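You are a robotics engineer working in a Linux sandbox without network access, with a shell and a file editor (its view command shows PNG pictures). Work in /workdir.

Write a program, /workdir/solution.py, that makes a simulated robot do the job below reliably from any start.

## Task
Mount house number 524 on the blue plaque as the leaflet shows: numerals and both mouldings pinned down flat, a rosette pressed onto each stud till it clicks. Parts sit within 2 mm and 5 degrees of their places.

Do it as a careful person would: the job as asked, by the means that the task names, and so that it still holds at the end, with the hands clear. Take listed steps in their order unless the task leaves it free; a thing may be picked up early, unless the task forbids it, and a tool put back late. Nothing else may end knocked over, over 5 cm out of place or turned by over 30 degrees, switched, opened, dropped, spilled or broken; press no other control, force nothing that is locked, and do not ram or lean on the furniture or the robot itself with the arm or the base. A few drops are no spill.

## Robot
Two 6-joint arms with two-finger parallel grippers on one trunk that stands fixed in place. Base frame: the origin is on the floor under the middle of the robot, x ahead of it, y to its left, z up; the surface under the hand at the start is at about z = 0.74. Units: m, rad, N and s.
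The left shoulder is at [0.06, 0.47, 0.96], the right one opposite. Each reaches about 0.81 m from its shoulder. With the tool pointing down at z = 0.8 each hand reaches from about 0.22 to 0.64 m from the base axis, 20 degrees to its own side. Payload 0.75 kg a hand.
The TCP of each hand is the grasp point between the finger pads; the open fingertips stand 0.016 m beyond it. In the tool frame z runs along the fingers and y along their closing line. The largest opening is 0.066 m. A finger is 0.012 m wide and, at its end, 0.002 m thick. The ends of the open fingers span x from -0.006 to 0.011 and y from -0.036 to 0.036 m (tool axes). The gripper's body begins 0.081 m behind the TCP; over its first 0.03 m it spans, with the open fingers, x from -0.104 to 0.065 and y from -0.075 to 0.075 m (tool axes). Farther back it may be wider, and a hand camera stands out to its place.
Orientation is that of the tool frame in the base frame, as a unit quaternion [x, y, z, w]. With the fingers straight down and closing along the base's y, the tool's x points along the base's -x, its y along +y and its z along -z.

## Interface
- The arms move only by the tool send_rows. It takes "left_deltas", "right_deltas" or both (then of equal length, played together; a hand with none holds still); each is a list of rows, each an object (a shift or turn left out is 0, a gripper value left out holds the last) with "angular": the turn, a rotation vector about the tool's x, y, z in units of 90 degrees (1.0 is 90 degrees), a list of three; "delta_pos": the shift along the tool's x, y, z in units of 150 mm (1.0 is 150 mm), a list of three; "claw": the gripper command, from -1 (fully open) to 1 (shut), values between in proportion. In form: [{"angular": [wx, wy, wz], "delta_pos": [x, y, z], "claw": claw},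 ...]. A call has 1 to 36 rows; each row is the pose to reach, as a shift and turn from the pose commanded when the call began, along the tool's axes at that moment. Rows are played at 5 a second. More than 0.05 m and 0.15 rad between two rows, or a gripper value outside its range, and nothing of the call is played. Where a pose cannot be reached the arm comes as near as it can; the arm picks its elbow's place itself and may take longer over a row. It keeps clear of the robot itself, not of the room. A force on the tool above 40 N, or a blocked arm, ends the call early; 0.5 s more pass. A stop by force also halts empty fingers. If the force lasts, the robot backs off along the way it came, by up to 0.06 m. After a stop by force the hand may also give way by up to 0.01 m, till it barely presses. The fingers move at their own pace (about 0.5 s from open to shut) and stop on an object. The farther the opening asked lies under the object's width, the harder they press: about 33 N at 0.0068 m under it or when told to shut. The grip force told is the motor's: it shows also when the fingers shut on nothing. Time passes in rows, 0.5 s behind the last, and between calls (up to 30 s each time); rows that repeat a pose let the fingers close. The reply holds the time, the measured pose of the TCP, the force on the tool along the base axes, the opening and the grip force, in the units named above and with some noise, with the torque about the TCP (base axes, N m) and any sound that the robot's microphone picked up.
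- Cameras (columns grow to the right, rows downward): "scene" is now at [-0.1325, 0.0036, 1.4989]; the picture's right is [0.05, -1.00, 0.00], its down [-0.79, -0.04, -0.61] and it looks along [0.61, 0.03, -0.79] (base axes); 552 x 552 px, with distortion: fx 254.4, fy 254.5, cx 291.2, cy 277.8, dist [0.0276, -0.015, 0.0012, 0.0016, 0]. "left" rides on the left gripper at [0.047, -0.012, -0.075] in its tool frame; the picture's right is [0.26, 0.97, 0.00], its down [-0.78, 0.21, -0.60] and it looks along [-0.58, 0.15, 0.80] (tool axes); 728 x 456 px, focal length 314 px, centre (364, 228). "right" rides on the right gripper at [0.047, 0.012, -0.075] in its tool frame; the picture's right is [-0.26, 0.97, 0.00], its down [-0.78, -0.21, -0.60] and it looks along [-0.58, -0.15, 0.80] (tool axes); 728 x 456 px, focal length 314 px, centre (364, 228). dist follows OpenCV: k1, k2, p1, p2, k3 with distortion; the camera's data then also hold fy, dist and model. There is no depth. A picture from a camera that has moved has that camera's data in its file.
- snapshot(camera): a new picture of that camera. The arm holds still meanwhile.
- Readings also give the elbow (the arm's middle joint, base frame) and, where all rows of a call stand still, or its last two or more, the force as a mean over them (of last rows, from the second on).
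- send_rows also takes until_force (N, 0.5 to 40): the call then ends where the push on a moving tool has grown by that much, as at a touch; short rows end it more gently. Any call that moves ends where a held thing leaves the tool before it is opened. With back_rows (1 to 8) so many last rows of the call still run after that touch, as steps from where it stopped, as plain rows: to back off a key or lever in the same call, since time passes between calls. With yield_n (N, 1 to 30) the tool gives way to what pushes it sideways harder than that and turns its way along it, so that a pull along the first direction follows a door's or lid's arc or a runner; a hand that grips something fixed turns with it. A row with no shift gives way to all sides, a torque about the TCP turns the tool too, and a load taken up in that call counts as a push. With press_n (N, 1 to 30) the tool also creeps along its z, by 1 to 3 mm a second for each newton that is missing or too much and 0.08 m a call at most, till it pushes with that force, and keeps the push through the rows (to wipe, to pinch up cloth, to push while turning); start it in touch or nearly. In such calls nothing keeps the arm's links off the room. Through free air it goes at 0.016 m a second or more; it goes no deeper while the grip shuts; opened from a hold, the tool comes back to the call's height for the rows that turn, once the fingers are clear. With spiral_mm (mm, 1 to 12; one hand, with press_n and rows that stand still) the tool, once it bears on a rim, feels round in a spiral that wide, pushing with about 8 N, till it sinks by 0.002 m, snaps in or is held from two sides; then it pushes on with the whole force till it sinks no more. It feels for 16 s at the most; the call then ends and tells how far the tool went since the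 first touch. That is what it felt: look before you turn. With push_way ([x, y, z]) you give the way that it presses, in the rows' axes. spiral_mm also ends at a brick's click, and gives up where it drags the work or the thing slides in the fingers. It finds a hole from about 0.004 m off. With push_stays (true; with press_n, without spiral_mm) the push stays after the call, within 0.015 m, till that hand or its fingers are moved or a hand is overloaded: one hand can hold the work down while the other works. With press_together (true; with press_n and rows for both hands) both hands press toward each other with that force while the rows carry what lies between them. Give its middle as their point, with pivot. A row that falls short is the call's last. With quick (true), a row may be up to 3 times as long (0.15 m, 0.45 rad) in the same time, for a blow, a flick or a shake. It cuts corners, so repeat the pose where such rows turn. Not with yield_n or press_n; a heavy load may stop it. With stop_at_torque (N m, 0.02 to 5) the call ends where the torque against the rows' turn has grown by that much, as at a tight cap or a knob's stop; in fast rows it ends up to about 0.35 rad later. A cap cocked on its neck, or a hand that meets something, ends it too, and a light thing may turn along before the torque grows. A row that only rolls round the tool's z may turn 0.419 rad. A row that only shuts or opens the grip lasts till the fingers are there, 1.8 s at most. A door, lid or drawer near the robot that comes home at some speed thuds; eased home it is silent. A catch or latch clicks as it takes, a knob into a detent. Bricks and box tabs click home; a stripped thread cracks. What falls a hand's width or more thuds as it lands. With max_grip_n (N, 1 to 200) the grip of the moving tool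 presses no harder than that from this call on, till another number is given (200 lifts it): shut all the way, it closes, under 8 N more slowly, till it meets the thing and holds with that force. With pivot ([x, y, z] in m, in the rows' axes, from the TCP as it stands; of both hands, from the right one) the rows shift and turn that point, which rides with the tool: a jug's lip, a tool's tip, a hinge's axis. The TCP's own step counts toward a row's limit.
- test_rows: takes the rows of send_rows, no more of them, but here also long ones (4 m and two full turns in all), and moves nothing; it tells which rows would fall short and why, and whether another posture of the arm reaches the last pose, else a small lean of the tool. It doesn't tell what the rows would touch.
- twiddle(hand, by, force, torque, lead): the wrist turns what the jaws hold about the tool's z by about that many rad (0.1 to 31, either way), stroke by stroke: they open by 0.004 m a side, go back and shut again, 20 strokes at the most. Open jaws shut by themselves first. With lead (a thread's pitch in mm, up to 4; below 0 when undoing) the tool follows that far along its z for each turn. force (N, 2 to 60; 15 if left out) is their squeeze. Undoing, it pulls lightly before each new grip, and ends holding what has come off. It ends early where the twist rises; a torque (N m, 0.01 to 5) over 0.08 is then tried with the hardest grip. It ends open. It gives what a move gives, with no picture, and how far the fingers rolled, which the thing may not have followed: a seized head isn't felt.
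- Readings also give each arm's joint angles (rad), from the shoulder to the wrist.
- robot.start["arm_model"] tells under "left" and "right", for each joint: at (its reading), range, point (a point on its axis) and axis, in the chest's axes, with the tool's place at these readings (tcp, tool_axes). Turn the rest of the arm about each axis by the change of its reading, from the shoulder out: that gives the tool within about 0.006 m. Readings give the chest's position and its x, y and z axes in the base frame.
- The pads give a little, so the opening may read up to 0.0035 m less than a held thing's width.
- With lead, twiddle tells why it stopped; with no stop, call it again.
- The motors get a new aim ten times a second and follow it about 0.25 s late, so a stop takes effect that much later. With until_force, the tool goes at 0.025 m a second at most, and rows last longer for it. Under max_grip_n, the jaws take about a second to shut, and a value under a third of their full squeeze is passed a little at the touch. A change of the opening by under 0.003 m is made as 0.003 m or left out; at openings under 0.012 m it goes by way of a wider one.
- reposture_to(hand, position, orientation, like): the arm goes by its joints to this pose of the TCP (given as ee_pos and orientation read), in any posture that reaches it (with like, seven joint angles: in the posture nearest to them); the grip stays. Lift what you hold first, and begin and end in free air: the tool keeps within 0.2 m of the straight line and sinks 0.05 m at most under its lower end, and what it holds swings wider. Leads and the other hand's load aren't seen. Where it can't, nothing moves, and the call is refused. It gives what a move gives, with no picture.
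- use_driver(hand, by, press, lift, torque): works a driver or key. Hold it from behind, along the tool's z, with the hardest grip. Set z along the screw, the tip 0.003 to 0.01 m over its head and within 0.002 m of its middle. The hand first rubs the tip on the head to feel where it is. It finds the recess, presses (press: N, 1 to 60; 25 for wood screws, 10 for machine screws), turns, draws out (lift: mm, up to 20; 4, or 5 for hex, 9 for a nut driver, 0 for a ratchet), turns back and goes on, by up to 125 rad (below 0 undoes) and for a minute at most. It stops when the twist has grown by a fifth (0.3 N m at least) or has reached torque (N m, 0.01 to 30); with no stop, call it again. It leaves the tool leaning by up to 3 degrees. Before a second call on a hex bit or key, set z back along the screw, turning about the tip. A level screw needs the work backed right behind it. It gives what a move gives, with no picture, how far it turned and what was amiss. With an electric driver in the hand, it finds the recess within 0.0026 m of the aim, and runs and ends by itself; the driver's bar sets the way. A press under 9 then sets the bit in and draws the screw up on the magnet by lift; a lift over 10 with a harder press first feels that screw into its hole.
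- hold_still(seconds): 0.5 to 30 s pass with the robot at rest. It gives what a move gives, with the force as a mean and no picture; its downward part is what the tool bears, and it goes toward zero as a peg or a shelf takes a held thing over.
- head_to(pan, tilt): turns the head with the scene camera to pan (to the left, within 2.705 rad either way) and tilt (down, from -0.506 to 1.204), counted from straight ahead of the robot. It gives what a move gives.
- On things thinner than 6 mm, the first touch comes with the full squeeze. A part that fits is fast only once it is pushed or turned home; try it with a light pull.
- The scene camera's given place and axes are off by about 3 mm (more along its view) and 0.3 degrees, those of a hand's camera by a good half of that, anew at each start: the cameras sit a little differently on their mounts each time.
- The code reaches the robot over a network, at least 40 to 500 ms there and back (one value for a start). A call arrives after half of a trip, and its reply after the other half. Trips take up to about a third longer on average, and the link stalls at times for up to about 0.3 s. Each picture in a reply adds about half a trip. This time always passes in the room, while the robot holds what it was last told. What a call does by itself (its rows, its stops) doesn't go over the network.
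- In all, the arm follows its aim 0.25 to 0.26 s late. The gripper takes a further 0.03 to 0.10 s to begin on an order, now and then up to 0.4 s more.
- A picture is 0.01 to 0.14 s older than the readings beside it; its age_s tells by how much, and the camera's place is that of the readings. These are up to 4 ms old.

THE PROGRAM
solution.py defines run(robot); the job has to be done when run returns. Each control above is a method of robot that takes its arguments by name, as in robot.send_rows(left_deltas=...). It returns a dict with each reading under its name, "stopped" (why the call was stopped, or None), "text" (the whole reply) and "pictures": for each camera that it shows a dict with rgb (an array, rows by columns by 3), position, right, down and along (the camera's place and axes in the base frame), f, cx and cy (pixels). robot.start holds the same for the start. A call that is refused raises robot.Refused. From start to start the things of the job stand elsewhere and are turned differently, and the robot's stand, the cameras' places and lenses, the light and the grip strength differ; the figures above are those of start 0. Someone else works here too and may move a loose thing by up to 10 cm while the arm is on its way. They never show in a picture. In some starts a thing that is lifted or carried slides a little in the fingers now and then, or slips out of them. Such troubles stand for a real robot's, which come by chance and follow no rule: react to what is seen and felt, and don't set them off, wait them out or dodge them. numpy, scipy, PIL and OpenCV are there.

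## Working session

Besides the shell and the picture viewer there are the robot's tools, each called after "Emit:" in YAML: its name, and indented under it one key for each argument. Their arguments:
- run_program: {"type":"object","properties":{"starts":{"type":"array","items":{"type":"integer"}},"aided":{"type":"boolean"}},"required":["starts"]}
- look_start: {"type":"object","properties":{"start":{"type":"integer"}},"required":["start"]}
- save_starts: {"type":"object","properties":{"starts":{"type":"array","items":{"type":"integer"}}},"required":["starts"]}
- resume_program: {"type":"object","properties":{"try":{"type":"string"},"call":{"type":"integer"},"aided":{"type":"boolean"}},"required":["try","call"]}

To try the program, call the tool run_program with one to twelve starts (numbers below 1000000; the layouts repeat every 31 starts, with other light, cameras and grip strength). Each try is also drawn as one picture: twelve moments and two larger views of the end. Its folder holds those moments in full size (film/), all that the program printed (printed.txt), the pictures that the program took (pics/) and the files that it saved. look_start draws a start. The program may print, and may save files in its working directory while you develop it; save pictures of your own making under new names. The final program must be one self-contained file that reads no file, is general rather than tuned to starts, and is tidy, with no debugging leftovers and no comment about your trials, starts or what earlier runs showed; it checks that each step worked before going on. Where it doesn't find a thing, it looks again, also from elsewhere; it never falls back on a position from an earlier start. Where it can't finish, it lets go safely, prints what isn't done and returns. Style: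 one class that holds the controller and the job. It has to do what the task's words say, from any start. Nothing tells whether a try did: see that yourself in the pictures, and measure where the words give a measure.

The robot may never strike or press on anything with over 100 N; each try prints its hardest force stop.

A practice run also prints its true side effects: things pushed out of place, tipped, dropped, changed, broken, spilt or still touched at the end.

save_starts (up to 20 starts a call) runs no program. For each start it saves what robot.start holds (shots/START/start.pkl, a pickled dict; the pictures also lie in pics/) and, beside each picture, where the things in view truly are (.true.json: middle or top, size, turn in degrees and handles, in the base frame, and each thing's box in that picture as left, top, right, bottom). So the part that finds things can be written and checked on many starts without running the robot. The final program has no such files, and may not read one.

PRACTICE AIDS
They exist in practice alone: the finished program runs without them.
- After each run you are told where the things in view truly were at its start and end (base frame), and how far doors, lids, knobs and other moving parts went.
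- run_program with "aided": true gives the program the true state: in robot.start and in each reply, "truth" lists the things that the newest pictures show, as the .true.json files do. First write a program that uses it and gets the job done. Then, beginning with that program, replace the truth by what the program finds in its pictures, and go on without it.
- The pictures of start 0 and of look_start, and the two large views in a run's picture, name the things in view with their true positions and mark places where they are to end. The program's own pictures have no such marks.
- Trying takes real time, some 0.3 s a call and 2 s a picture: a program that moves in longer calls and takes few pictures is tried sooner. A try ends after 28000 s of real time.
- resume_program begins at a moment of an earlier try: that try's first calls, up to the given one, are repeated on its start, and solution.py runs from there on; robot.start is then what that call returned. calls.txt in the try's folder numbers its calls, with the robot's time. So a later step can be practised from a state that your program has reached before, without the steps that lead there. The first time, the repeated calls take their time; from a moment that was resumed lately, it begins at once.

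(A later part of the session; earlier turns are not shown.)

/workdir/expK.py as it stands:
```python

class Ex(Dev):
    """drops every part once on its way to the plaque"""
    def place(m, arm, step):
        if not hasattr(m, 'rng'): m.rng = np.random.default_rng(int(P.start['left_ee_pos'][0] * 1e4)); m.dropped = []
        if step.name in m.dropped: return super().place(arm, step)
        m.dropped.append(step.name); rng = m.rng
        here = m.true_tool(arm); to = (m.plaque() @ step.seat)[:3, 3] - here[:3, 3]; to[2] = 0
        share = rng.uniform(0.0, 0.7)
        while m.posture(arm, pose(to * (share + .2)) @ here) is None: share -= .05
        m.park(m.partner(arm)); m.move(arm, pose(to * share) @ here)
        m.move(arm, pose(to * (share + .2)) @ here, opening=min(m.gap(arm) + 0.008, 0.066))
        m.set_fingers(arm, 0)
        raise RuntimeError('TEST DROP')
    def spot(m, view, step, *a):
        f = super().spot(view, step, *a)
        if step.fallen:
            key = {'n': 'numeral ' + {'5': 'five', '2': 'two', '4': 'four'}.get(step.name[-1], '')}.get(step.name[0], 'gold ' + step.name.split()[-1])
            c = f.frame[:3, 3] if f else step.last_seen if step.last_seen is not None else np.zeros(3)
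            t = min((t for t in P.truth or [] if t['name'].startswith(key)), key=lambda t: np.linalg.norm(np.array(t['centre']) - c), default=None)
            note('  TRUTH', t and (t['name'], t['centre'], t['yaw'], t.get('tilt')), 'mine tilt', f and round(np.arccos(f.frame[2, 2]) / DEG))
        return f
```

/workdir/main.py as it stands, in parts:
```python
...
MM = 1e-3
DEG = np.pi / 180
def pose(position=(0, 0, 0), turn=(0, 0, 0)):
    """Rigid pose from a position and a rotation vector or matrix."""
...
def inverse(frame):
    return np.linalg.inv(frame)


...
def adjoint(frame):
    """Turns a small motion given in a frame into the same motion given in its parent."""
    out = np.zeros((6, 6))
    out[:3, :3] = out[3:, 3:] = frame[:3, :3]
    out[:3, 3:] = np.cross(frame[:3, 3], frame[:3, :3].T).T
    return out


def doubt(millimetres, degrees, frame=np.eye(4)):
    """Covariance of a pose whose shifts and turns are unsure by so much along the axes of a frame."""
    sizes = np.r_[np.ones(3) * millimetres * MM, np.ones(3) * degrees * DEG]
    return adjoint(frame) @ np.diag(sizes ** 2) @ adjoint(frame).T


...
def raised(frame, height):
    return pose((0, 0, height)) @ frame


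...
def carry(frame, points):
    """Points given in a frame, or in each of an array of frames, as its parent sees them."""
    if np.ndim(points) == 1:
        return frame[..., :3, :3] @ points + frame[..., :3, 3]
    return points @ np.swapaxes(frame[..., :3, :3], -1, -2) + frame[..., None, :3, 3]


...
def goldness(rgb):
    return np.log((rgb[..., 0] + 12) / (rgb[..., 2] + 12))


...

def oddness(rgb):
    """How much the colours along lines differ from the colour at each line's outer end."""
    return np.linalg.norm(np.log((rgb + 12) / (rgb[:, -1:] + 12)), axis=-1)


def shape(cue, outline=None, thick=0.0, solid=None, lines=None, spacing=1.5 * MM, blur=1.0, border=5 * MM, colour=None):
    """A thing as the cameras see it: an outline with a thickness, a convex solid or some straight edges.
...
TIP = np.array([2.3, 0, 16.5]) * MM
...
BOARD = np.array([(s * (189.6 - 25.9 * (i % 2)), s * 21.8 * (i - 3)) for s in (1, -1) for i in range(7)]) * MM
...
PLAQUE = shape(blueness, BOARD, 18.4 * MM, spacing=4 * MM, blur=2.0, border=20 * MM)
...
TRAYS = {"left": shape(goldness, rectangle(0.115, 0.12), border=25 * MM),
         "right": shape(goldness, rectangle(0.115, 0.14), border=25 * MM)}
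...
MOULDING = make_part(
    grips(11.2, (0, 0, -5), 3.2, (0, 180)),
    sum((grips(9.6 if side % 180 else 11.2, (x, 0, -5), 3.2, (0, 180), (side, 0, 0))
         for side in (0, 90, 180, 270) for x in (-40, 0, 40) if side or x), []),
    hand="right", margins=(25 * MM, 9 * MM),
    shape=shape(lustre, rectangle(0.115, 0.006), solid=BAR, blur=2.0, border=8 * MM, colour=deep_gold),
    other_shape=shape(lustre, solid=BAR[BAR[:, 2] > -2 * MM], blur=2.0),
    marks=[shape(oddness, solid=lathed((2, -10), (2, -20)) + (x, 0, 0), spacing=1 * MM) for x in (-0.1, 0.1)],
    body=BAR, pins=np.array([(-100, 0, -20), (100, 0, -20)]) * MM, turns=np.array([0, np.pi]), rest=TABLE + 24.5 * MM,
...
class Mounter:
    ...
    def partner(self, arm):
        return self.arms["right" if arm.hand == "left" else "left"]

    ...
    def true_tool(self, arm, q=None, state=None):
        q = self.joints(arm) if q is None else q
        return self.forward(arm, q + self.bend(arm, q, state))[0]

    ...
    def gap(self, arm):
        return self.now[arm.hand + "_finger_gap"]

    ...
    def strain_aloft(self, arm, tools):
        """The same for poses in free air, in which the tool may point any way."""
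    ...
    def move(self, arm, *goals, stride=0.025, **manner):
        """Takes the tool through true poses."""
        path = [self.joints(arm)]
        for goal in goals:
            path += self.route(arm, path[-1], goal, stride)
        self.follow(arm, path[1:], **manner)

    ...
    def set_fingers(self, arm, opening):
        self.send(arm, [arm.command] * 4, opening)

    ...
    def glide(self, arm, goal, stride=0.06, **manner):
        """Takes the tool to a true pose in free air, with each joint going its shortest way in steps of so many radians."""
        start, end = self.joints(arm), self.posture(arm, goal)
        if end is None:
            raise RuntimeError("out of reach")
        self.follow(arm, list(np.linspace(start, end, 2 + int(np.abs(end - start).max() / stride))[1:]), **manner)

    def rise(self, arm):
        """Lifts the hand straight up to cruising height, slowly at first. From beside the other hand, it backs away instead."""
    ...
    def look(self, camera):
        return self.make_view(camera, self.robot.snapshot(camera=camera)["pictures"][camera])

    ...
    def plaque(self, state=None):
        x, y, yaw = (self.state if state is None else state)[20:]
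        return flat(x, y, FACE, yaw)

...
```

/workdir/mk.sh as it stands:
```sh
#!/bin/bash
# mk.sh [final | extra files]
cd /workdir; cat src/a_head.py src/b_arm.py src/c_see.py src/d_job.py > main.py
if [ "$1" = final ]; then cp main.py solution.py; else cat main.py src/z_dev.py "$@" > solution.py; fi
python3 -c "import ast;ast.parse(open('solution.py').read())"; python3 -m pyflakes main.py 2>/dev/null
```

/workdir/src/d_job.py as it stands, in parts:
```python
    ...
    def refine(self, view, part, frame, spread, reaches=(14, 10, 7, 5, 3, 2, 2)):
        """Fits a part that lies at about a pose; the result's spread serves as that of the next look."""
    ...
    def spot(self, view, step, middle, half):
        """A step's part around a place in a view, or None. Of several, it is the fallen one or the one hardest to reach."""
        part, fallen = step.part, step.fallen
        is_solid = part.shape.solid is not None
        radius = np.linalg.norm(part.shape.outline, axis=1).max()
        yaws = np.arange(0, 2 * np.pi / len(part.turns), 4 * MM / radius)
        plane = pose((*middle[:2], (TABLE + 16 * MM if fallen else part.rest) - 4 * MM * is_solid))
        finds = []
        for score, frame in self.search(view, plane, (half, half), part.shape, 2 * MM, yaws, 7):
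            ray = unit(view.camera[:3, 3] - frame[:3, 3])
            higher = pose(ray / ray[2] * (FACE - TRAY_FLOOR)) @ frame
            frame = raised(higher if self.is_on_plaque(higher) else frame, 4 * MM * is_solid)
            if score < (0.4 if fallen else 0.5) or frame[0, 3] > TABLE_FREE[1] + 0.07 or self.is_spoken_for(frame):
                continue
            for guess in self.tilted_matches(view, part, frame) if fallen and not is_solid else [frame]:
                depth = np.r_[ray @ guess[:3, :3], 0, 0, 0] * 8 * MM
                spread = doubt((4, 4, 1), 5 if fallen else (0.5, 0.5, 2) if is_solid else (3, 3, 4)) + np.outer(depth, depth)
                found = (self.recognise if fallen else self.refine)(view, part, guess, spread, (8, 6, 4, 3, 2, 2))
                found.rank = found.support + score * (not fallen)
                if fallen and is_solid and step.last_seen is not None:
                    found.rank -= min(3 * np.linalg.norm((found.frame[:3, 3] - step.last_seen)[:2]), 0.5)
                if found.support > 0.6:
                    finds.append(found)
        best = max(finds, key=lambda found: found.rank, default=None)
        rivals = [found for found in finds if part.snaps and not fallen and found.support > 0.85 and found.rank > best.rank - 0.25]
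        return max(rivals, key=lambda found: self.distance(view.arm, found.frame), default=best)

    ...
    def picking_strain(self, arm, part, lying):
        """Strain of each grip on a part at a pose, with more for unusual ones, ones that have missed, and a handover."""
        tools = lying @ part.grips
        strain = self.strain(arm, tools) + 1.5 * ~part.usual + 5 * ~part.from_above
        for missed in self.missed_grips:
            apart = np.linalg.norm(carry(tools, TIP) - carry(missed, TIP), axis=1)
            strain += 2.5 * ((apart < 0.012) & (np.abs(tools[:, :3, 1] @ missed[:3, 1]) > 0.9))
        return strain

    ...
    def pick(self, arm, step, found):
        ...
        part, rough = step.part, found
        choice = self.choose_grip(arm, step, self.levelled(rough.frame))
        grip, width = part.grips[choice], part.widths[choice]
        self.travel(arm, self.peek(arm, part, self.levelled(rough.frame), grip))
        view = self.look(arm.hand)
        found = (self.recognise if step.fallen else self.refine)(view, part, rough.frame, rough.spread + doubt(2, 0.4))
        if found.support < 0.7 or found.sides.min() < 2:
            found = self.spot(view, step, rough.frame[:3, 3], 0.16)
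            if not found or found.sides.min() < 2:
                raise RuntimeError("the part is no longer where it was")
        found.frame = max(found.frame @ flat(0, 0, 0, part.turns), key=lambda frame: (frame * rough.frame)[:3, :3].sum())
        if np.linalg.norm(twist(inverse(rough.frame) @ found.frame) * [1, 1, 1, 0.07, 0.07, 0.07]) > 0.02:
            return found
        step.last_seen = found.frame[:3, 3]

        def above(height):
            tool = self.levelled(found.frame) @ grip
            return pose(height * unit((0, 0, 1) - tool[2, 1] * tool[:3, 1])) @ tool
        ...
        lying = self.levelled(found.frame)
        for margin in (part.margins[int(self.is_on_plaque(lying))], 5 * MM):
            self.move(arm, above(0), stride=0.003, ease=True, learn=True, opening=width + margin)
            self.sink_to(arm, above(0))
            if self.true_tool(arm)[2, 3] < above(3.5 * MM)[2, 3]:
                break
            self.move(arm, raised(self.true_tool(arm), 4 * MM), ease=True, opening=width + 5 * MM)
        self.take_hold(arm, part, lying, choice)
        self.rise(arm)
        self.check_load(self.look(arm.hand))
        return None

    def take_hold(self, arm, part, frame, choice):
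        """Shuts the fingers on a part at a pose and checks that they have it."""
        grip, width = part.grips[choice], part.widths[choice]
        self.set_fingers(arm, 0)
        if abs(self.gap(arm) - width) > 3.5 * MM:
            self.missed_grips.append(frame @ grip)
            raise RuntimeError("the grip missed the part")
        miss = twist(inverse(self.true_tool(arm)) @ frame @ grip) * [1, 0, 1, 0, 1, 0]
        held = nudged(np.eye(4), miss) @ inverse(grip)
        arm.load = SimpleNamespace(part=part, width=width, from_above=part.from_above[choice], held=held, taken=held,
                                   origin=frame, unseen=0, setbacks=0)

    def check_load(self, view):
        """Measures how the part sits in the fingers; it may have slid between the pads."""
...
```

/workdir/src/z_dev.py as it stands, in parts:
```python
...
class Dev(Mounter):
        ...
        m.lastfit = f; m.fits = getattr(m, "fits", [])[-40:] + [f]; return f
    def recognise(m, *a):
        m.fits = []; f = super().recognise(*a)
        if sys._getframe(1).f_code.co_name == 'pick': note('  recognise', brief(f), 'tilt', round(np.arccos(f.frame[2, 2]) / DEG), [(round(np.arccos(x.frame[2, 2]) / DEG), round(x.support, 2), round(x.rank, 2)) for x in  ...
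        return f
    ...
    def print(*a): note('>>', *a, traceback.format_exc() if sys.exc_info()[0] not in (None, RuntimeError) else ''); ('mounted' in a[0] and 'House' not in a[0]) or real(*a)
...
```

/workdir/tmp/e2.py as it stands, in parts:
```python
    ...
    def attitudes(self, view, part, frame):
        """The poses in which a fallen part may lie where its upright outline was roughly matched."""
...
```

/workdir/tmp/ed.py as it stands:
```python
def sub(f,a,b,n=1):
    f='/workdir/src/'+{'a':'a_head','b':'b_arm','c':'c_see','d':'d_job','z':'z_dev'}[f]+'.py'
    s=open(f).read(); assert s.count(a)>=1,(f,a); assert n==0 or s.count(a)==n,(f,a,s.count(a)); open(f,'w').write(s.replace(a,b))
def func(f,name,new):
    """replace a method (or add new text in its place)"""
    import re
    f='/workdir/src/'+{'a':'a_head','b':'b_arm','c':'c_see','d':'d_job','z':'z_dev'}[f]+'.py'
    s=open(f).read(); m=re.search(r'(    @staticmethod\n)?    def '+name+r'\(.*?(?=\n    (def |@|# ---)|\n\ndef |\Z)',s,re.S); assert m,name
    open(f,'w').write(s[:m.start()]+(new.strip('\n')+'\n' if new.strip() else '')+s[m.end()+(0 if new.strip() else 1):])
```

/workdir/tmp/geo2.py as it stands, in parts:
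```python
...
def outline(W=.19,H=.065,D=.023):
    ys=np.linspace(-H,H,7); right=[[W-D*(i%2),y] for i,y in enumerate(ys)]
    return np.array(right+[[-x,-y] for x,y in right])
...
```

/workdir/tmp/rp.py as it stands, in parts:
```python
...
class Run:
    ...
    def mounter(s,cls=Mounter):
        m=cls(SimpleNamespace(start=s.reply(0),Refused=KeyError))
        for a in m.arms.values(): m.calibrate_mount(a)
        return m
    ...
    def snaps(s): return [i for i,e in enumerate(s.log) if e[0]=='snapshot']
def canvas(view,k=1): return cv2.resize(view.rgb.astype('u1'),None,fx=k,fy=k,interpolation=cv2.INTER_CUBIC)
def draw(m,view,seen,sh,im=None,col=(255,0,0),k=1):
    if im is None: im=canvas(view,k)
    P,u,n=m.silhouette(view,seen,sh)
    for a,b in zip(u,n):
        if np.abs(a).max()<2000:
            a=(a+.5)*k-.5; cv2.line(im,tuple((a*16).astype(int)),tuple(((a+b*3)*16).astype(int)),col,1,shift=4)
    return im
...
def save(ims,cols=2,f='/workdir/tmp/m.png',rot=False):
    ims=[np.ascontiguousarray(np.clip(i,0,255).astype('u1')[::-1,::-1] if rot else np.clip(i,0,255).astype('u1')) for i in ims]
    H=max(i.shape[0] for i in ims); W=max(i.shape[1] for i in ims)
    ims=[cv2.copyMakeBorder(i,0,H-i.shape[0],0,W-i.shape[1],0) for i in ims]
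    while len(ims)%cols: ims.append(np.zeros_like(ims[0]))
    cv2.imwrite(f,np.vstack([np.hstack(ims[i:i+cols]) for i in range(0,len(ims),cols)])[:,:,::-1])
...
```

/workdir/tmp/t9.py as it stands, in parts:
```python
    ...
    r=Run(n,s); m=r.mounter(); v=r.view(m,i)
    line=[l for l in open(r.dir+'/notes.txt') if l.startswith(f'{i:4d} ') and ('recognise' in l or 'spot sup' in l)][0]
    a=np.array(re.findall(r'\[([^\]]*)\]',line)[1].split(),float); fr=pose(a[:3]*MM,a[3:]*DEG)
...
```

View /workdir/tmp/m.png

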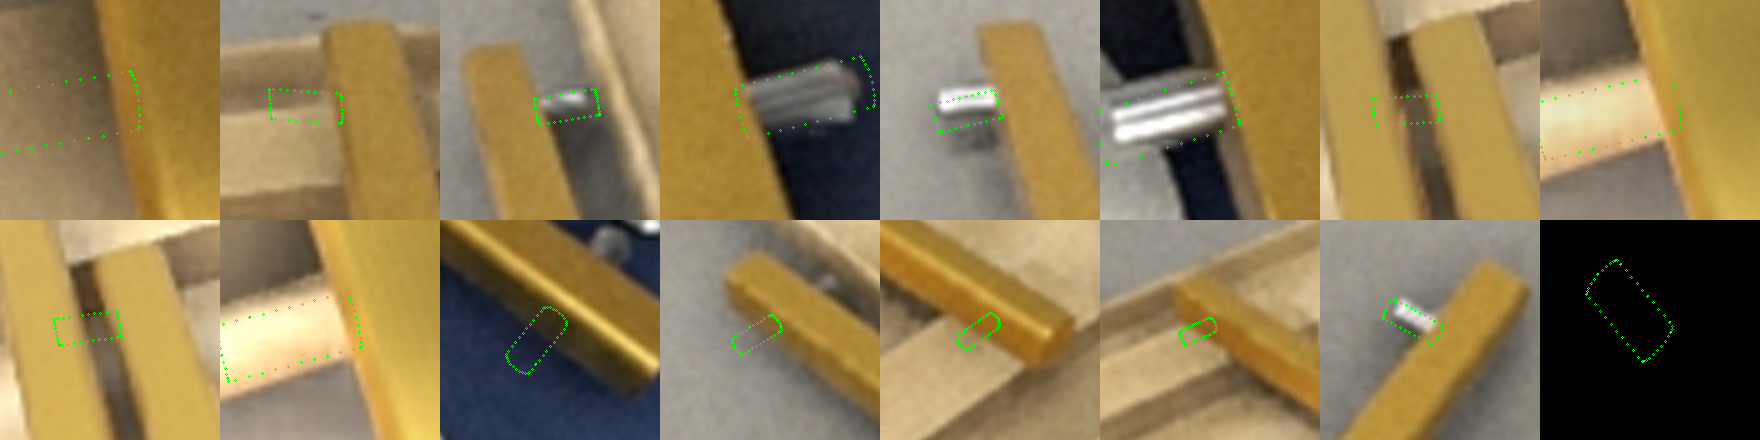

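```bash
cd /workdir/tmp; cat > e8.py <<'EOF'
from ed import *
sub('a','''def oddness(rgb):
    """How much the colours along lines differ from the colour at each line's outer end."""
    return np.linalg.norm(np.log((rgb + 12) / (rgb[:, -1:] + 12)), axis=-1)
''','''def steeliness(rgb):
    """How much the greys along lines stand out from the colour at each line's outer end."""
    return np.linalg.norm(np.log((rgb + 12) / (rgb[:, -1:] + 12)), axis=-1) * np.clip(2.5 - 10 * np.abs(goldness(rgb)), 0, 1)
''')
sub('a','shape(oddness,','shape(steeliness,')
func('d','recognise','''
    def recognise(self, view, part, frame, spread, *reaches, attitudes=None):
        """Fits a part that may have fallen, in each of its attitudes; returns the one that the picture bears out best."""
        middle, fits = pose((0, 0, part.body[:, 2].min() / 2)), []
        for turn in attitudes or part.attitudes:
            change = middle @ pose(turn=np.multiply(turn, DEG)) @ inverse(middle)
            back = adjoint(inverse(change))
            found = self.refine(view, part, frame @ change, back @ spread @ back.T, *reaches)
            found.rank = found.support + 0.5 * self.marks_shown(view, part, found) + 0.06 * (found.frame[2, 2] - np.any(turn))
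            fits.append(found)
        return max(fits, key=lambda found: found.rank)
''')
sub('d','''                found.rank = found.support + score * (not fallen)
''','''                found.rank = found.support + (0.15 * (found.sides.min() >= 2) if fallen else score)
''')
sub('d','''        for missed in self.missed_grips:
''','''        for frame, outline in [(self.plaque(), BOARD)] + [(self.trays[hand], TRAYS[hand].outline) for hand in TRAYS]:
            local = inverse(frame) @ tools
            beyond = (np.abs(carry(local, TIP)[:, :2]) - outline.max(0)) / 0.022
            strain += 4 * (beyond.max(1) < 1.5) * (np.exp(-beyond ** 2) * np.abs(local[:, :2, 1])).sum(1)
        for missed in self.missed_grips:
''')
sub('d','with more for unusual ones, ones that have missed, and a handover.','with more if it is unusual, needs a handover, spans a rim or has missed before.')
sub('d','''            if not found or found.sides.min() < 2:
''','''            if not found or (found.sides[:2].min() if step.setbacks < 3 else found.sides[:2].max()) < 2:
''')
sub('d','''        self.rise(arm)
        self.check_load(self.look(arm.hand))
        return None
''','''        self.rise(arm)
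        view = self.look(arm.hand)
        if part is MOULDING and 0.8 * MM < abs(self.gap(arm) - width) < 3 * MM:
            self.correct_roll(view)
        self.check_load(view)
        return None

    def correct_roll(self, view):
        """A moulding is wider than it is thick. Where the fingers' gap says so, it lay a quarter turn from what was thought."""
        arm, load = view.arm, view.arm.load
        found = self.recognise(view, MOULDING, self.true_tool(arm) @ load.held, doubt((3, 1, 1), 1), attitudes=MOULDING.attitudes[1::2])
        held = arm.mount @ found.seen
        load.origin = load.origin @ inverse(load.held) @ held
        load.held, load.taken, load.width, load.from_above = held, held, self.gap(arm), held[2, 2] < -0.7
''')
sub('z','''    def recognise(m, *a):
        m.fits = []; f = super().recognise(*a)
        if sys._getframe(1).f_code.co_name == 'pick':''','''    def recognise(m, *a, **k):
        m.fits = []; f = super().recognise(*a, **k)
        if sys._getframe(1).f_code.co_name != 'spot':''')
EOF
python3 e8.py; cd ..; ./mk.sh; cd tmp; cat > t10.py <<'EOF'
from rp import *
import re
class M(Mounter):
    def marks_shown(m,*a):
        x=super().marks_shown(*a); m.ms.append((round(np.arccos(a[2].frame[2,2])/DEG),round(a[2].support,2),round(x,2))); return x
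for n,s,i,tr in [(31,15,283,0),(31,15,223,90),(31,15,227,90),(31,15,318,90),(31,6,261,0),(31,6,269,0),(31,6,276,0),(31,15,220,90),(31,15,280,0),(31,15,315,90)]:
    r=Run(n,s); m=r.mounter(M); v=r.view(m,i); m.ms=[]
    line=[l for l in open(r.dir+'/notes.txt') if l.startswith(f'{i:4d} ') and ('recognise' in l or 'spot sup' in l)][0]
    a=np.array(re.findall(r'\[([^\]]*)\]',line)[1].split(),float); fr=pose(a[:3]*MM,a[3:]*DEG)
    f=m.recognise(v,MOULDING,fr,doubt(3,2)); print(s,i,'true',tr,'->',round(np.arccos(f.frame[2,2])/DEG),m.ms)
EOF
python3 t10.py
```

```text
15 283 true 0 -> 9 [(101, 0.96, -1.47), (172, 0.92, -1.47), (80, 0.96, -0.75), (9, 0.95, 0.0)]
15 223 true 90 -> 87 [(87, 1.0, 1.0), (5, 0.99, 0.0), (93, 1.0, 0.13), (175, 0.98, -1.47)]
15 227 true 90 -> 88 [(88, 0.99, 0.38), (175, 0.96, -1.47), (92, 0.98, -0.47), (5, 0.96, 0.0)]
15 318 true 90 -> 81 [(81, 0.97, 1), (11, 0.95, 0.0), (100, 0.97, -0.85), (168, 0.94, -1.47)]
6 261 true 0 -> 12 [(104, 0.95, -1.47), (12, 0.92, 0.0), (76, 0.93, -0.77), (168, 0.93, -1.47)]
6 269 true 0 -> 7 [(99, 0.93, -1.47), (7, 0.92, 0.0), (82, 0.92, -0.77), (174, 0.92, -1.47)]
6 276 true 0 -> 7 [(100, 0.93, -1.47), (7, 0.94, 0.0), (81, 0.93, -0.78), (173, 0.93, -1.47)]
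15 220 true 90 -> 87 [(93, 0.99, -0.87), (175, 1.0, -1.27), (87, 1.0, 0.28), (5, 1.0, 0.0)]
15 280 true 0 -> 1 [(90, 0.98, -1.47), (179, 0.98, -1.47), (90, 0.97, 0.0), (1, 0.98, 0.0)]
15 315 true 90 -> 86 [(86, 0.79, 0.45), (4, 0.78, 0.0), (94, 0.78, -0.73), (176, 0.76, -0.73)]
```

```bash
cd /workdir; python3 - <<'EOF'
s=open('expK.py').read()
s=s.replace("""        m.move(arm, pose(to * (share + .2))""","""        if rng.random() < TILT[step.name[0] == 'n' or step.name[-1] == 'e']:
            at = m.true_tool(arm)[:3, 3] * (1, 1, 0) + (0, 0, 0.86)
            tools = np.array([pose(at, r) for r in Rotation.random(3000, random_state=1).as_matrix()])
            tools = tools[(tools[:, 2, 2] > -0.45) & (tools[:, 2, 2] < 0)]; st = m.strain_aloft(arm, tools)
            if np.isfinite(st.min()):
                m.move(arm, raised(m.true_tool(arm), 0.05)); arm.aloft = True; m.glide(arm, tools[st.argmin()]); m.set_fingers(arm, min(m.gap(arm) + 0.008, 0.066)); m.set_fingers(arm, 0)
                raise RuntimeError('TEST DROP tilted')
        m.move(arm, pose(to * (share + .2))""").replace("class Ex","TILT = (0, 0.7)\nclass Ex").replace("rng.uniform(0.0, 0.7)","rng.uniform(0.15, 0.7)")
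open('expK.py','w').write(s)
EOF
./mk.sh expK.py; cat > tmp/k.sh <<'EOF'
#!/bin/bash
grep "=====\|>>\|TRUTH\|grip \|handover\|hand_over\|gap [0-9.]* F\|!!\|put down\|drag" /workdir/runs/$1/notes.txt | cut -c1-${2:-130} | grep -v ": mounted"
EOF
chmod +x tmp/k.sh
```

```text
(no output)
```

Emit:
run_program:
  starts: [17,23,24]
  aided: true

```text
start 17: the program ran to its end; ended at 1032 s after 509 calls; force stops 0; side effects: none; picture: runs/032_start17/film.png
truly, at the start (base frame, m): blue house plaque middle [0.496, -0.097, 0.752], turned 163.0 degrees; numeral five middle [0.531, 0.165, 0.755], turned -113.0 degrees; numeral two middle [0.444, 0.242, 0.755], turned -113.0 degrees; numeral four middle [0.593, 0.308, 0.755], turned -113.0 degrees; gold moulding middle [0.522, -0.33, 0.755], turned 10.0 degrees; gold moulding middle [0.531, -0.385, 0.755], turned 10.0 degrees; gold rosette middle [0.458, -0.473, 0.75], turned 100.0 degrees; gold rosette middle [0.516, -0.463, 0.75], turned 100.0 degrees; gold rosette middle [0.573, -0.454, 0.75], turned 100.0 degrees; gold rosette middle [0.63, -0.444, 0.75], turned 100.0 degrees; trim tray middle [0.534, -0.399, 0.747], turned -80.0 degrees; numeral tray middle [0.511, 0.258, 0.747], turned -113.0 degrees; numeral seven middle [0.562, 0.237, 0.755], turned -113.0 degrees; numeral three middle [0.477, 0.319, 0.755], turned -113.0 degrees; orange t-shirt middle [0.497, -0.69, 0.775], its own corners (two of the hem, then the upper outer ends) [[0.416, -0.685, 0.742], [0.492, -0.667, 0.741], [0.513, -0.788, 0.741], [0.436, -0.617, 0.743]], the middle of its top edge [0.589, -0.743, 0.742], 17% lying open
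truly, at the end (base frame, m): blue house plaque middle [0.355, -0.077, 0.752], turned 124.0 degrees; numeral five middle [0.403, -0.129, 0.76], turned 124.0 degrees; numeral two middle [0.365, -0.07, 0.76], turned 124.0 degrees; numeral four middle [0.326, -0.012, 0.76], turned 124.0 degrees; gold moulding middle [0.522, -0.33, 0.755], turned 10.0 degrees; gold moulding middle [0.505, -0.32, 0.755], turned 10.0 degrees; gold rosette middle [0.458, -0.473, 0.75], turned 100.0 degrees; gold rosette middle [0.515, -0.463, 0.75], turned 100.0 degrees; gold rosette middle [0.572, -0.454, 0.75], turned 100.0 degrees; gold rosette middle [0.629, -0.444, 0.75], turned 100.0 degrees; orange t-shirt middle [0.497, -0.69, 0.775], its own corners (two of the hem, then the upper outer ends) [[0.416, -0.685, 0.742], [0.492, -0.667, 0.741], [0.513, -0.788, 0.741], [0.436, -0.617, 0.743]], the middle of its top edge [0.589, -0.743, 0.742], 17% lying open; trim tray middle [0.534, -0.399, 0.747], turned -80.0 degrees; numeral three middle [0.478, 0.319, 0.755], turned -114.0 degrees; numeral tray middle [0.512, 0.258, 0.747], turned -114.0 degrees; numeral seven middle [0.562, 0.236, 0.755], turned -114.0 degrees
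numeral 5: TEST DROP tilted; trying again
numeral 2: TEST DROP tilted; trying again
numeral 2: the offered part cannot be made out; trying again
numeral 4: TEST DROP tilted; trying again
lower moulding: TEST DROP; trying again
lower moulding: the grip missed the part; trying again
lower moulding: the part is no longer where it was; trying again
lower moulding: the part is no longer where it was; trying again
lower moulding: the part is no longer where it was; trying again
lower moulding: the part is not to be found; trying again
lower moulding: the part is no longer where it was; trying again
lower moulding: the part is no longer where it was; trying again
lower moulding: the part is no longer where it was; trying again
lower moulding: the part is no longer where it was; trying again
lower moulding: the part is no longer where it was; trying again
lower moulding: the part is no longer where it was; trying again
Not done: upper moulding, lower moulding, upper left rosette, upper right rosette, lower left rosette, lower right rosette

start 23: the program ran to its end; ended at 1734 s after 926 calls; force stops 0; side effects: none; picture: runs/032_start23/film.png
truly, at the start (base frame, m): blue house plaque middle [0.486, -0.064, 0.752], turned 177.0 degrees; numeral five middle [0.554, 0.254, 0.755], turned -105.0 degrees; numeral two middle [0.457, 0.318, 0.755], turned -105.0 degrees; numeral four middle [0.595, 0.404, 0.755], turned -105.0 degrees; gold moulding middle [0.559, -0.311, 0.755], turned 9.0 degrees; gold moulding middle [0.568, -0.366, 0.755], turned 9.0 degrees; gold rosette middle [0.493, -0.453, 0.75], turned 99.0 degrees; gold rosette middle [0.55, -0.444, 0.75], turned 99.0 degrees; gold rosette middle [0.607, -0.436, 0.75], turned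 99.0 degrees; gold rosette middle [0.665, -0.427, 0.75], turned 99.0 degrees; trim tray middle [0.57, -0.381, 0.747], turned -81.0 degrees; numeral tray middle [0.522, 0.344, 0.747], turned -105.0 degrees; numeral seven middle [0.575, 0.329, 0.755], turned -105.0 degrees; numeral three middle [0.48, 0.399, 0.755], turned -105.0 degrees
truly, at the end (base frame, m): blue house plaque middle [0.303, 0.14, 0.752], turned 124.0 degrees; numeral five middle [0.352, 0.089, 0.76], turned 124.0 degrees; numeral two middle [0.313, 0.147, 0.76], turned 124.0 degrees; numeral four middle [0.274, 0.204, 0.76], turned 124.0 degrees; gold moulding middle [0.355, 0.175, 0.76], turned -56.0 degrees; gold moulding middle [0.271, 0.118, 0.76], turned 124.0 degrees; gold rosette middle [0.43, 0.057, 0.765], turned -3.0 degrees; gold rosette middle [0.272, 0.288, 0.765], turned 168.0 degrees; gold rosette middle [0.354, 0.005, 0.765], turned -141.0 degrees; orange t-shirt middle [0.497, -0.64, 0.775], its own corners (two of the hem, then the upper outer ends) [[0.416, -0.635, 0.742], [0.492, -0.617, 0.741], [0.513, -0.738, 0.741], [0.436, -0.567, 0.743]], the middle of its top edge [0.589, -0.693, 0.742], 17% lying open; numeral three middle [0.48, 0.399, 0.755], turned -105.0 degrees; numeral tray middle [0.522, 0.344, 0.747], turned -105.0 degrees; trim tray middle [0.573, -0.376, 0.747], turned -83.0 degrees; numeral seven middle [0.575, 0.329, 0.755], turned -105.0 degrees
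numeral 5: TEST DROP; trying again
numeral 2: TEST DROP tilted; trying again
numeral 4: TEST DROP; trying again
lower moulding: TEST DROP; trying again
upper moulding: TEST DROP; trying again
lower right rosette: TEST DROP tilted; trying again
upper right rosette: TEST DROP; trying again
lower left rosette: the plaque could not be measured; trying again
lower left rosette: the plaque could not be measured; trying again
lower left rosette: the plaque could not be measured; trying again
lower left rosette: the plaque could not be measured; trying again
lower left rosette: the plaque could not be measured; trying again
lower left rosette: the plaque could not be measured; trying again
lower left rosette: the plaque could not be measured; trying again
lower left rosette: TEST DROP tilted; trying again
upper left rosette: TEST DROP tilted; trying again
House number 524 is mounted.

start 24: the program ran to its end; ended at 1253 s after 587 calls; force stops 0; side effects: none; picture: runs/032_start24/film.png
truly, at the start (base frame, m): blue house plaque middle [0.568, 0.031, 0.752], turned -92.0 degrees; numeral five middle [0.615, 0.308, 0.755], turned -80.0 degrees; numeral two middle [0.5, 0.324, 0.755], turned -80.0 degrees; numeral four middle [0.588, 0.461, 0.755], turned -80.0 degrees; gold moulding middle [0.606, -0.281, 0.755], turned -10.0 degrees; gold moulding middle [0.596, -0.335, 0.755], turned -10.0 degrees; gold rosette middle [0.497, -0.393, 0.75], turned 80.0 degrees; gold rosette middle [0.554, -0.404, 0.75], turned 80.0 degrees; gold rosette middle [0.611, -0.414, 0.75], turned 80.0 degrees; gold rosette middle [0.668, -0.425, 0.75], turned 80.0 degrees; trim tray middle [0.593, -0.35, 0.747], turned -100.0 degrees
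truly, at the end (base frame, m): blue house plaque middle [0.307, 0.109, 0.752], turned -78.0 degrees; numeral five middle [0.281, 0.175, 0.76], turned -78.0 degrees; numeral two middle [0.295, 0.106, 0.76], turned -78.0 degrees; numeral four middle [0.309, 0.038, 0.76], turned -78.0 degrees; gold moulding middle [0.345, 0.117, 0.76], turned 101.0 degrees; gold moulding middle [0.245, 0.096, 0.76], turned 101.0 degrees; gold rosette middle [0.368, -0.021, 0.765], turned -110.0 degrees; gold rosette middle [0.278, -0.04, 0.765], turned 146.0 degrees; gold rosette middle [0.222, 0.235, 0.765], turned 158.0 degrees; gold rosette middle [0.312, 0.253, 0.765], turned 135.0 degrees; orange t-shirt middle [0.497, -0.59, 0.775], its own corners (two of the hem, then the upper outer ends) [[0.416, -0.585, 0.742], [0.492, -0.567, 0.741], [0.513, -0.688, 0.741], [0.436, -0.517, 0.743]], the middle of its top edge [0.589, -0.643, 0.742], 17% lying open; numeral three middle [0.486, 0.407, 0.755], turned -80.0 degrees; numeral tray middle [0.547, 0.376, 0.747], turned -80.0 degrees; numeral seven middle [0.602, 0.385, 0.755], turned -80.0 degrees; trim tray middle [0.594, -0.35, 0.747], turned -101.0 degrees
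numeral 5: TEST DROP; trying again
numeral 2: TEST DROP tilted; trying again
numeral 4: TEST DROP; trying again
lower moulding: TEST DROP; trying again
upper moulding: TEST DROP; trying again
upper left rosette: TEST DROP; trying again
lower left rosette: TEST DROP; trying again
upper right rosette: TEST DROP tilted; trying again
lower right rosette: TEST DROP tilted; trying again
House number 524 is mounted.
```

```bash
cd /workdir; tmp/k.sh 032_start17 120 | grep -v "  gap\|^.....grip" | head -70; echo; tmp/k.sh 032_start23 120 | grep "TRUTH\|handover\|>>\|=====" | grep -v "mine tilt [0-3]$" | head -50;  tmp/k.sh 032_start24 120 | grep "TRUTH\|handover" | grep -v "mine tilt [0-3]$"
```

```text
  13 ===== numeral 5 t 27.3
  15 drag left [ 0.14  -0.046] [-0.044  0.164] expect [431.2  49.4 148.2]
  28 drag left [ 0.14  -0.046] [-0.028  0.028] expect [404.9  74.  149.2]
  55 >> numeral 5: TEST DROP tilted; trying again 
  60   TRUTH ('numeral five', [0.485, 0.075, 0.764], -11.0, 12) mine tilt 21
  60 drag left [ 0.14  -0.046] [-0.039 -0.01 ] expect [378.2  71.1 154.5]
  75   TRUTH ('numeral five', [0.46, 0.08, 0.764], -6.0, 12) mine tilt 12
 100 ===== numeral 2 t 195.4
 117 >> numeral 2: TEST DROP tilted; trying again 
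 122   TRUTH ('numeral two', [0.417, 0.176, 0.764], 102.0, 168) mine tilt 168
 135   TRUTH ('numeral two', [0.417, 0.176, 0.764], 102.0, 168) mine tilt 169
 142 handover left offer [420.  -60.  960.  100.3  64.1 -46.2] grip 24 q [ 0.72  0.66  1.28  1.32  0.86 -0.54] [0.5  0.8
 148 >> numeral 2: the offered part cannot be made out; trying again 
 154 handover left offer [420.  -60.  960.  103.7  25.8 -23.2] grip 24 q [ 0.71  0.65  1.38  1.57  0.88 -1.44] [0.5  0.6
 191 ===== numeral 4 t 392.0
 209 >> numeral 4: TEST DROP tilted; trying again 
 214   TRUTH ('numeral four', [0.475, 0.19, 0.763], -52.0, 18) mine tilt 19
 239 ===== lower moulding t 478.7
 242 drag right [-0.14   0.046] [-0.06  -0.222] expect [ 379.7 -116.8  126.7]
 268 >> lower moulding: TEST DROP; trying again 
 272   TRUTH ('gold moulding', [0.501, -0.316, 0.755], 10.0, 0) mine tilt 2
 275   TRUTH ('gold moulding', [0.521, -0.331, 0.755], 10.0, 0) mine tilt 3
 285 >> lower moulding: the grip missed the part; trying again 
 290   TRUTH ('gold moulding', [0.522, -0.33, 0.755], 10.0, 0) mine tilt None
 292   TRUTH ('gold moulding', [0.522, -0.33, 0.755], 10.0, 0) mine tilt None
 294   TRUTH ('gold moulding', [0.522, -0.33, 0.755], 10.0, 0) mine tilt None
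 296   TRUTH ('gold moulding', [0.522, -0.33, 0.755], 10.0, 0) mine tilt 1
 299   TRUTH ('gold moulding', [0.522, -0.33, 0.755], 10.0, 0) mine tilt None
 299 >> lower moulding: the part is no longer where it was; trying again 
 303   TRUTH ('gold moulding', [0.522, -0.33, 0.755], 10.0, 0) mine tilt None
 305   TRUTH ('gold moulding', [0.522, -0.33, 0.755], 10.0, 0) mine tilt None
 307   TRUTH ('gold moulding', [0.522, -0.33, 0.755], 10.0, 0) mine tilt None
 309   TRUTH ('gold moulding', [0.522, -0.33, 0.755], 10.0, 0) mine tilt 1
 312   TRUTH ('gold moulding', [0.522, -0.33, 0.755], 10.0, 0) mine tilt None
 312 >> lower moulding: the part is no longer where it was; trying again 
 316   TRUTH ('gold moulding', [0.522, -0.33, 0.755], 10.0, 0) mine tilt None
 318   TRUTH ('gold moulding', [0.522, -0.33, 0.755], 10.0, 0) mine tilt None
 320   TRUTH ('gold moulding', [0.522, -0.33, 0.755], 10.0, 0) mine tilt None
 322   TRUTH ('gold moulding', [0.505, -0.32, 0.755], 10.0, 0) mine tilt 1
 325   TRUTH ('gold moulding', [0.505, -0.32, 0.755], 10.0, 0) mine tilt None
 325 >> lower moulding: the part is no longer where it was; trying again 
 329   TRUTH ('gold moulding', [0.505, -0.32, 0.755], 10.0, 0) mine tilt None
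 331   TRUTH ('gold moulding', [0.505, -0.32, 0.755], 10.0, 0) mine tilt None
 333   TRUTH ('gold moulding', [0.505, -0.32, 0.755], 10.0, 0) mine tilt None
 335   TRUTH ('gold moulding', [0.505, -0.32, 0.755], 10.0, 0) mine tilt None
 337   TRUTH ('gold moulding', [0.505, -0.32, 0.755], 10.0, 0) mine tilt None
 339   TRUTH ('gold moulding', [0.505, -0.32, 0.755], 10.0, 0) mine tilt None
 342   TRUTH ('gold moulding', [0.505, -0.32, 0.755], 10.0, 0) mine tilt None
 344   TRUTH ('gold moulding', [0.505, -0.32, 0.755], 10.0, 0) mine tilt None
 347   TRUTH ('gold moulding', [0.505, -0.32, 0.755], 10.0, 0) mine tilt None
 350   TRUTH ('gold moulding', [0.505, -0.32, 0.755], 10.0, 0) mine tilt None
 353   TRUTH ('gold moulding', [0.505, -0.32, 0.755], 10.0, 0) mine tilt None
 356   TRUTH ('gold moulding', [0.505, -0.32, 0.755], 10.0, 0) mine tilt None
 359   TRUTH ('gold moulding', [0.505, -0.32, 0.755], 10.0, 0) mine tilt None
 361   TRUTH ('gold moulding', [0.505, -0.32, 0.755], 10.0, 0) mine tilt None
 363   TRUTH ('gold moulding', [0.505, -0.32, 0.755], 10.0, 0) mine tilt None
 365   TRUTH ('gold moulding', [0.505, -0.32, 0.755], 10.0, 0) mine tilt None
 365 >> lower moulding: the part is not to be found; trying again 
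 369   TRUTH ('gold moulding', [0.505, -0.32, 0.755], 10.0, 0) mine tilt None
 371   TRUTH ('gold moulding', [0.505, -0.32, 0.755], 10.0, 0) mine tilt None
 373   TRUTH ('gold moulding', [0.505, -0.32, 0.755], 10.0, 0) mine tilt None
 375   TRUTH ('gold moulding', [0.505, -0.32, 0.755], 10.0, 0) mine tilt None
 377   TRUTH ('gold moulding', [0.505, -0.32, 0.755], 10.0, 0) mine tilt None
 379   TRUTH ('gold moulding', [0.505, -0.32, 0.755], 10.0, 0) mine tilt None
 382   TRUTH ('gold moulding', [0.505, -0.32, 0.755], 10.0, 0) mine tilt None
 384   TRUTH ('gold moulding', [0.505, -0.32, 0.755], 10.0, 0) mine tilt None
 387   TRUTH ('gold moulding', [0.505, -0.32, 0.755], 10.0, 0) mine tilt None
 390   TRUTH ('gold moulding', [0.505, -0.32, 0.755], 10.0, 0) mine tilt None
 393   TRUTH ('gold moulding', [0.505, -0.32, 0.755], 10.0, 0) mine tilt None
 395   TRUTH ('gold moulding', [0.505, -0.32, 0.755], 10.0, 0) mine tilt 8

  13 ===== numeral 5 t 25.9
  53 >> numeral 5: TEST DROP; trying again 
  57   TRUTH ('numeral five', [0.533, 0.207, 0.758], 67.0, 157) mine tilt 157
  95   TRUTH ('numeral five', [0.533, 0.207, 0.758], 67.0, 157) mine tilt 158
 103 handover left offer [420.  -60.  960.   95.8  79.3 -58.5] grip 29 q [ 0.72  0.63  1.32  1.29  0.91 -0.15] [ 0.51  0
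 137 ===== numeral 2 t 284.1
 168 >> numeral 2: TEST DROP tilted; trying again 
 173   TRUTH ('numeral two', [0.363, 0.059, 0.768], -173.0, 19) mine tilt 18
 201 ===== numeral 4 t 398.6
 217 >> numeral 4: TEST DROP; trying again 
 221   TRUTH ('numeral four', [0.472, 0.228, 0.759], 69.0, 153) mine tilt None
 223   TRUTH ('numeral four', [0.472, 0.228, 0.759], 69.0, 153) mine tilt 154
 233 handover left offer [420.  -60.  960.  100.3  64.1 -46.2] grip 10 q [ 0.7   0.68  1.22  1.29  0.88 -0.34] [ 0.51  0
 267 ===== lower moulding t 526.5
 282 >> lower moulding: TEST DROP; trying again 
 371 ===== upper moulding t 700.1
 373   TRUTH ('gold moulding', [0.398, 0.019, 0.76], -66.0, 0) mine tilt None
 388 >> upper moulding: TEST DROP; trying again 
 428 ===== lower right rosette t 792.0
 458 >> lower right rosette: TEST DROP tilted; trying again 
 494 ===== upper right rosette t 909.5
 509 >> upper right rosette: TEST DROP; trying again 
 544 ===== lower left rosette t 988.5
 546   TRUTH ('gold rosette', [0.42, -0.261, 0.746], 35.0, 174) mine tilt 179
 575 >> lower left rosette: the plaque could not be measured; trying again 
 600 >> lower left rosette: the plaque could not be measured; trying again 
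 625 >> lower left rosette: the plaque could not be measured; trying again 
 650 >> lower left rosette: the plaque could not be measured; trying again 
 675 >> lower left rosette: the plaque could not be measured; trying again 
 700 >> lower left rosette: the plaque could not be measured; trying again 
 725 >> lower left rosette: the plaque could not be measured; trying again 
 728   TRUTH ('gold rosette', [0.42, -0.261, 0.746], 35.0, 174) mine tilt 178
 741 handover right offer [ 420.    60.   960.  -107.4   -8.9   -2.1] grip 25 q [0.72 0.62 1.44 1.62 0.77 0.02] [0.51 0.
 766 >> lower left rosette: TEST DROP tilted; trying again 
 772   TRUTH ('gold rosette', [0.432, 0.02, 0.765], 149.0, 174) mine tilt 179
 782 handover right offer [ 420.   -60.   960.   -41.8 -115.3 -116.3] grip 43 q [0.49 0.46 1.85 1.8  1.05 1.86] [0.69 0.
 824 ===== upper left rosette t 1559.6
 827   TRUTH ('gold rosette', [0.43, 0.057, 0.765], -3.0, 0) mine tilt None
 829   TRUTH ('gold rosette', [0.43, 0.057, 0.765], -3.0, 0) mine tilt None
 831   TRUTH ('gold rosette', [0.659, -0.159, 0.75], 48.0, 87) mine tilt 93
 844 handover right offer [340.    0.  960.   -3.   78.5  66.2] grip 49 q [1.04 0.36 1.43 0.02 0.87 0.31] [ 0.65  0.74  
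 865 >> upper left rosette: TEST DROP tilted; trying again 
 919 ===== review t 1722.8
 926 >> House number 524 is mounted. 
  32   TRUTH ('numeral five', [0.607, 0.263, 0.751], -81.0, 27) mine tilt 27
 117   TRUTH ('numeral two', [0.479, 0.182, 0.768], -108.0, 19) mine tilt 19
 163   TRUTH ('numeral four', [0.533, 0.341, 0.763], -81.0, 18) mine tilt 18
 221   TRUTH ('gold moulding', [0.477, -0.195, 0.759], -11.0, 17) mine tilt 9
 333   TRUTH ('gold rosette', [0.56, -0.199, 0.746], 170.0, 174) mine tilt 179
 343 handover right offer [420.   60.  960.  -77.6  79.   72.4] grip 7 q [0.67 0.68 1.44 1.8  0.93 0.11] [0.5  0.59 1.84
 389   TRUTH ('gold rosette', [0.611, -0.414, 0.75], 79.0, 0) mine tilt 178
 442   TRUTH ('gold rosette', [0.408, 0.048, 0.765], 124.0, 0) mine tilt None
 464   TRUTH ('gold rosette', [0.47, -0.328, 0.75], -37.0, 174) mine tilt 179
 487 handover right offer [ 420.    60.   960.  -107.2   11.    15.9] grip 25 q [0.68 0.64 1.4  1.6  0.86 0.48] [0.5  0.
```

```bash
cd /workdir; sed -n '/^ 534/,/^ 600/p' runs/032_start23/notes.txt | cut -c1-170 | grep -v "recog\|TRUTH\|creep"; sed -n '/^ 700/,/^ 730/p' runs/032_start23/notes.txt | cut -c1-170 | grep -v "recog\|TRUTH\|creep" | tail -8;  sed -n '/^ 142/,/^ 148/p' runs/032_start17/notes.txt | cut -c1-170
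cd tmp; cat > t8.py <<'EOF'
from rp import *
ims=[]
for a in sys.argv[1:]:
    n,s,i=map(int,a.split(',')); r=Run(n,s); m=r.mounter(); i=min(j for j in r.snaps() if j>=i); v=r.view(m,i); im=canvas(v)
    if v.arm:
        draw(m,v,inverse(v.camera)@m.plaque(),PLAQUE,im)
        if v.arm.load: draw(m,v,inverse(v.arm.mount)@v.arm.load.held,v.arm.load.part.shape,im,(0,255,0))
        o=m.partner(v.arm)
        if o.load: draw(m,v,inverse(v.camera)@m.true_tool(o)@o.load.held,o.load.part.shape,im,(255,0,255))
    ims.append(im)
save(ims,2,rot=True)
EOF
python3 t8.py 32,23,556 32,23,560 32,23,566 32,17,148
```

```text
 921   refine judge sup 0.88 n 36 sides [ 5  8  0 33] [196.9 234.5 770.9   0.    0.  123.4] d [ 0.   0.1 -0.   0.  -0.   0. ]
 921   refine judge sup 0.97 n 56 sides [ 6 31 24 13] [427.9  51.  771.   -0.    0.  123.3] d [-0.3  0.1  0.1 -0.   0.  -0. ]
 921   refine judge sup 0.92 n 81 sides [21 24 31 27] [274.1 285.2 770.7  -0.   -0.  123.3] d [-0.1 -0.2 -0.2 -0.  -0.  -0. ]
 923   plaque r rings 0 sup 0.87 n 522 d [-0.2  0.4 -0.  -0.   0.2 -0. ] at [312.2 142.5 123.4]
 923   refine judge sup 0.98 n 328 sides [  5  15 156 153] [269.2 114.6 769.2  -0.4   0.2 123.3] d [-0.1  0.4 -0.6  0.   0.4 -0.1]
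 923 recover
 924 recover
 926 >> House number 524 is mounted. 
 142   load sup 0.78 [33 49 61 25] [-0.4  0.1 -1.1 -0.1 -0.  -0. ] gap 0.0449
 142 handover left offer [420.  -60.  960.  100.3  64.1 -46.2] grip 24 q [ 0.72  0.66  1.28  1.32  0.86 -0.54] [0.5  0.81 1.59 1.88 1.65 1.76]
 144     glide l err [ 0.2 -3.6 -0.2  0.   0.3  0.7] F [-9.0, 8.7, 0.9]
 145   load sup 0.84 [39 40 64 31] [-0.4  0.  -1.1 -0.2 -0.1 -0. ] gap 0.0449
 147     glide r err [-2.1  1.5 -0.6 -0.2 -0.2 -0. ] F [-8.1, -2.9, 4.9]
 148 >> numeral 2: the offered part cannot be made out; trying again 
```

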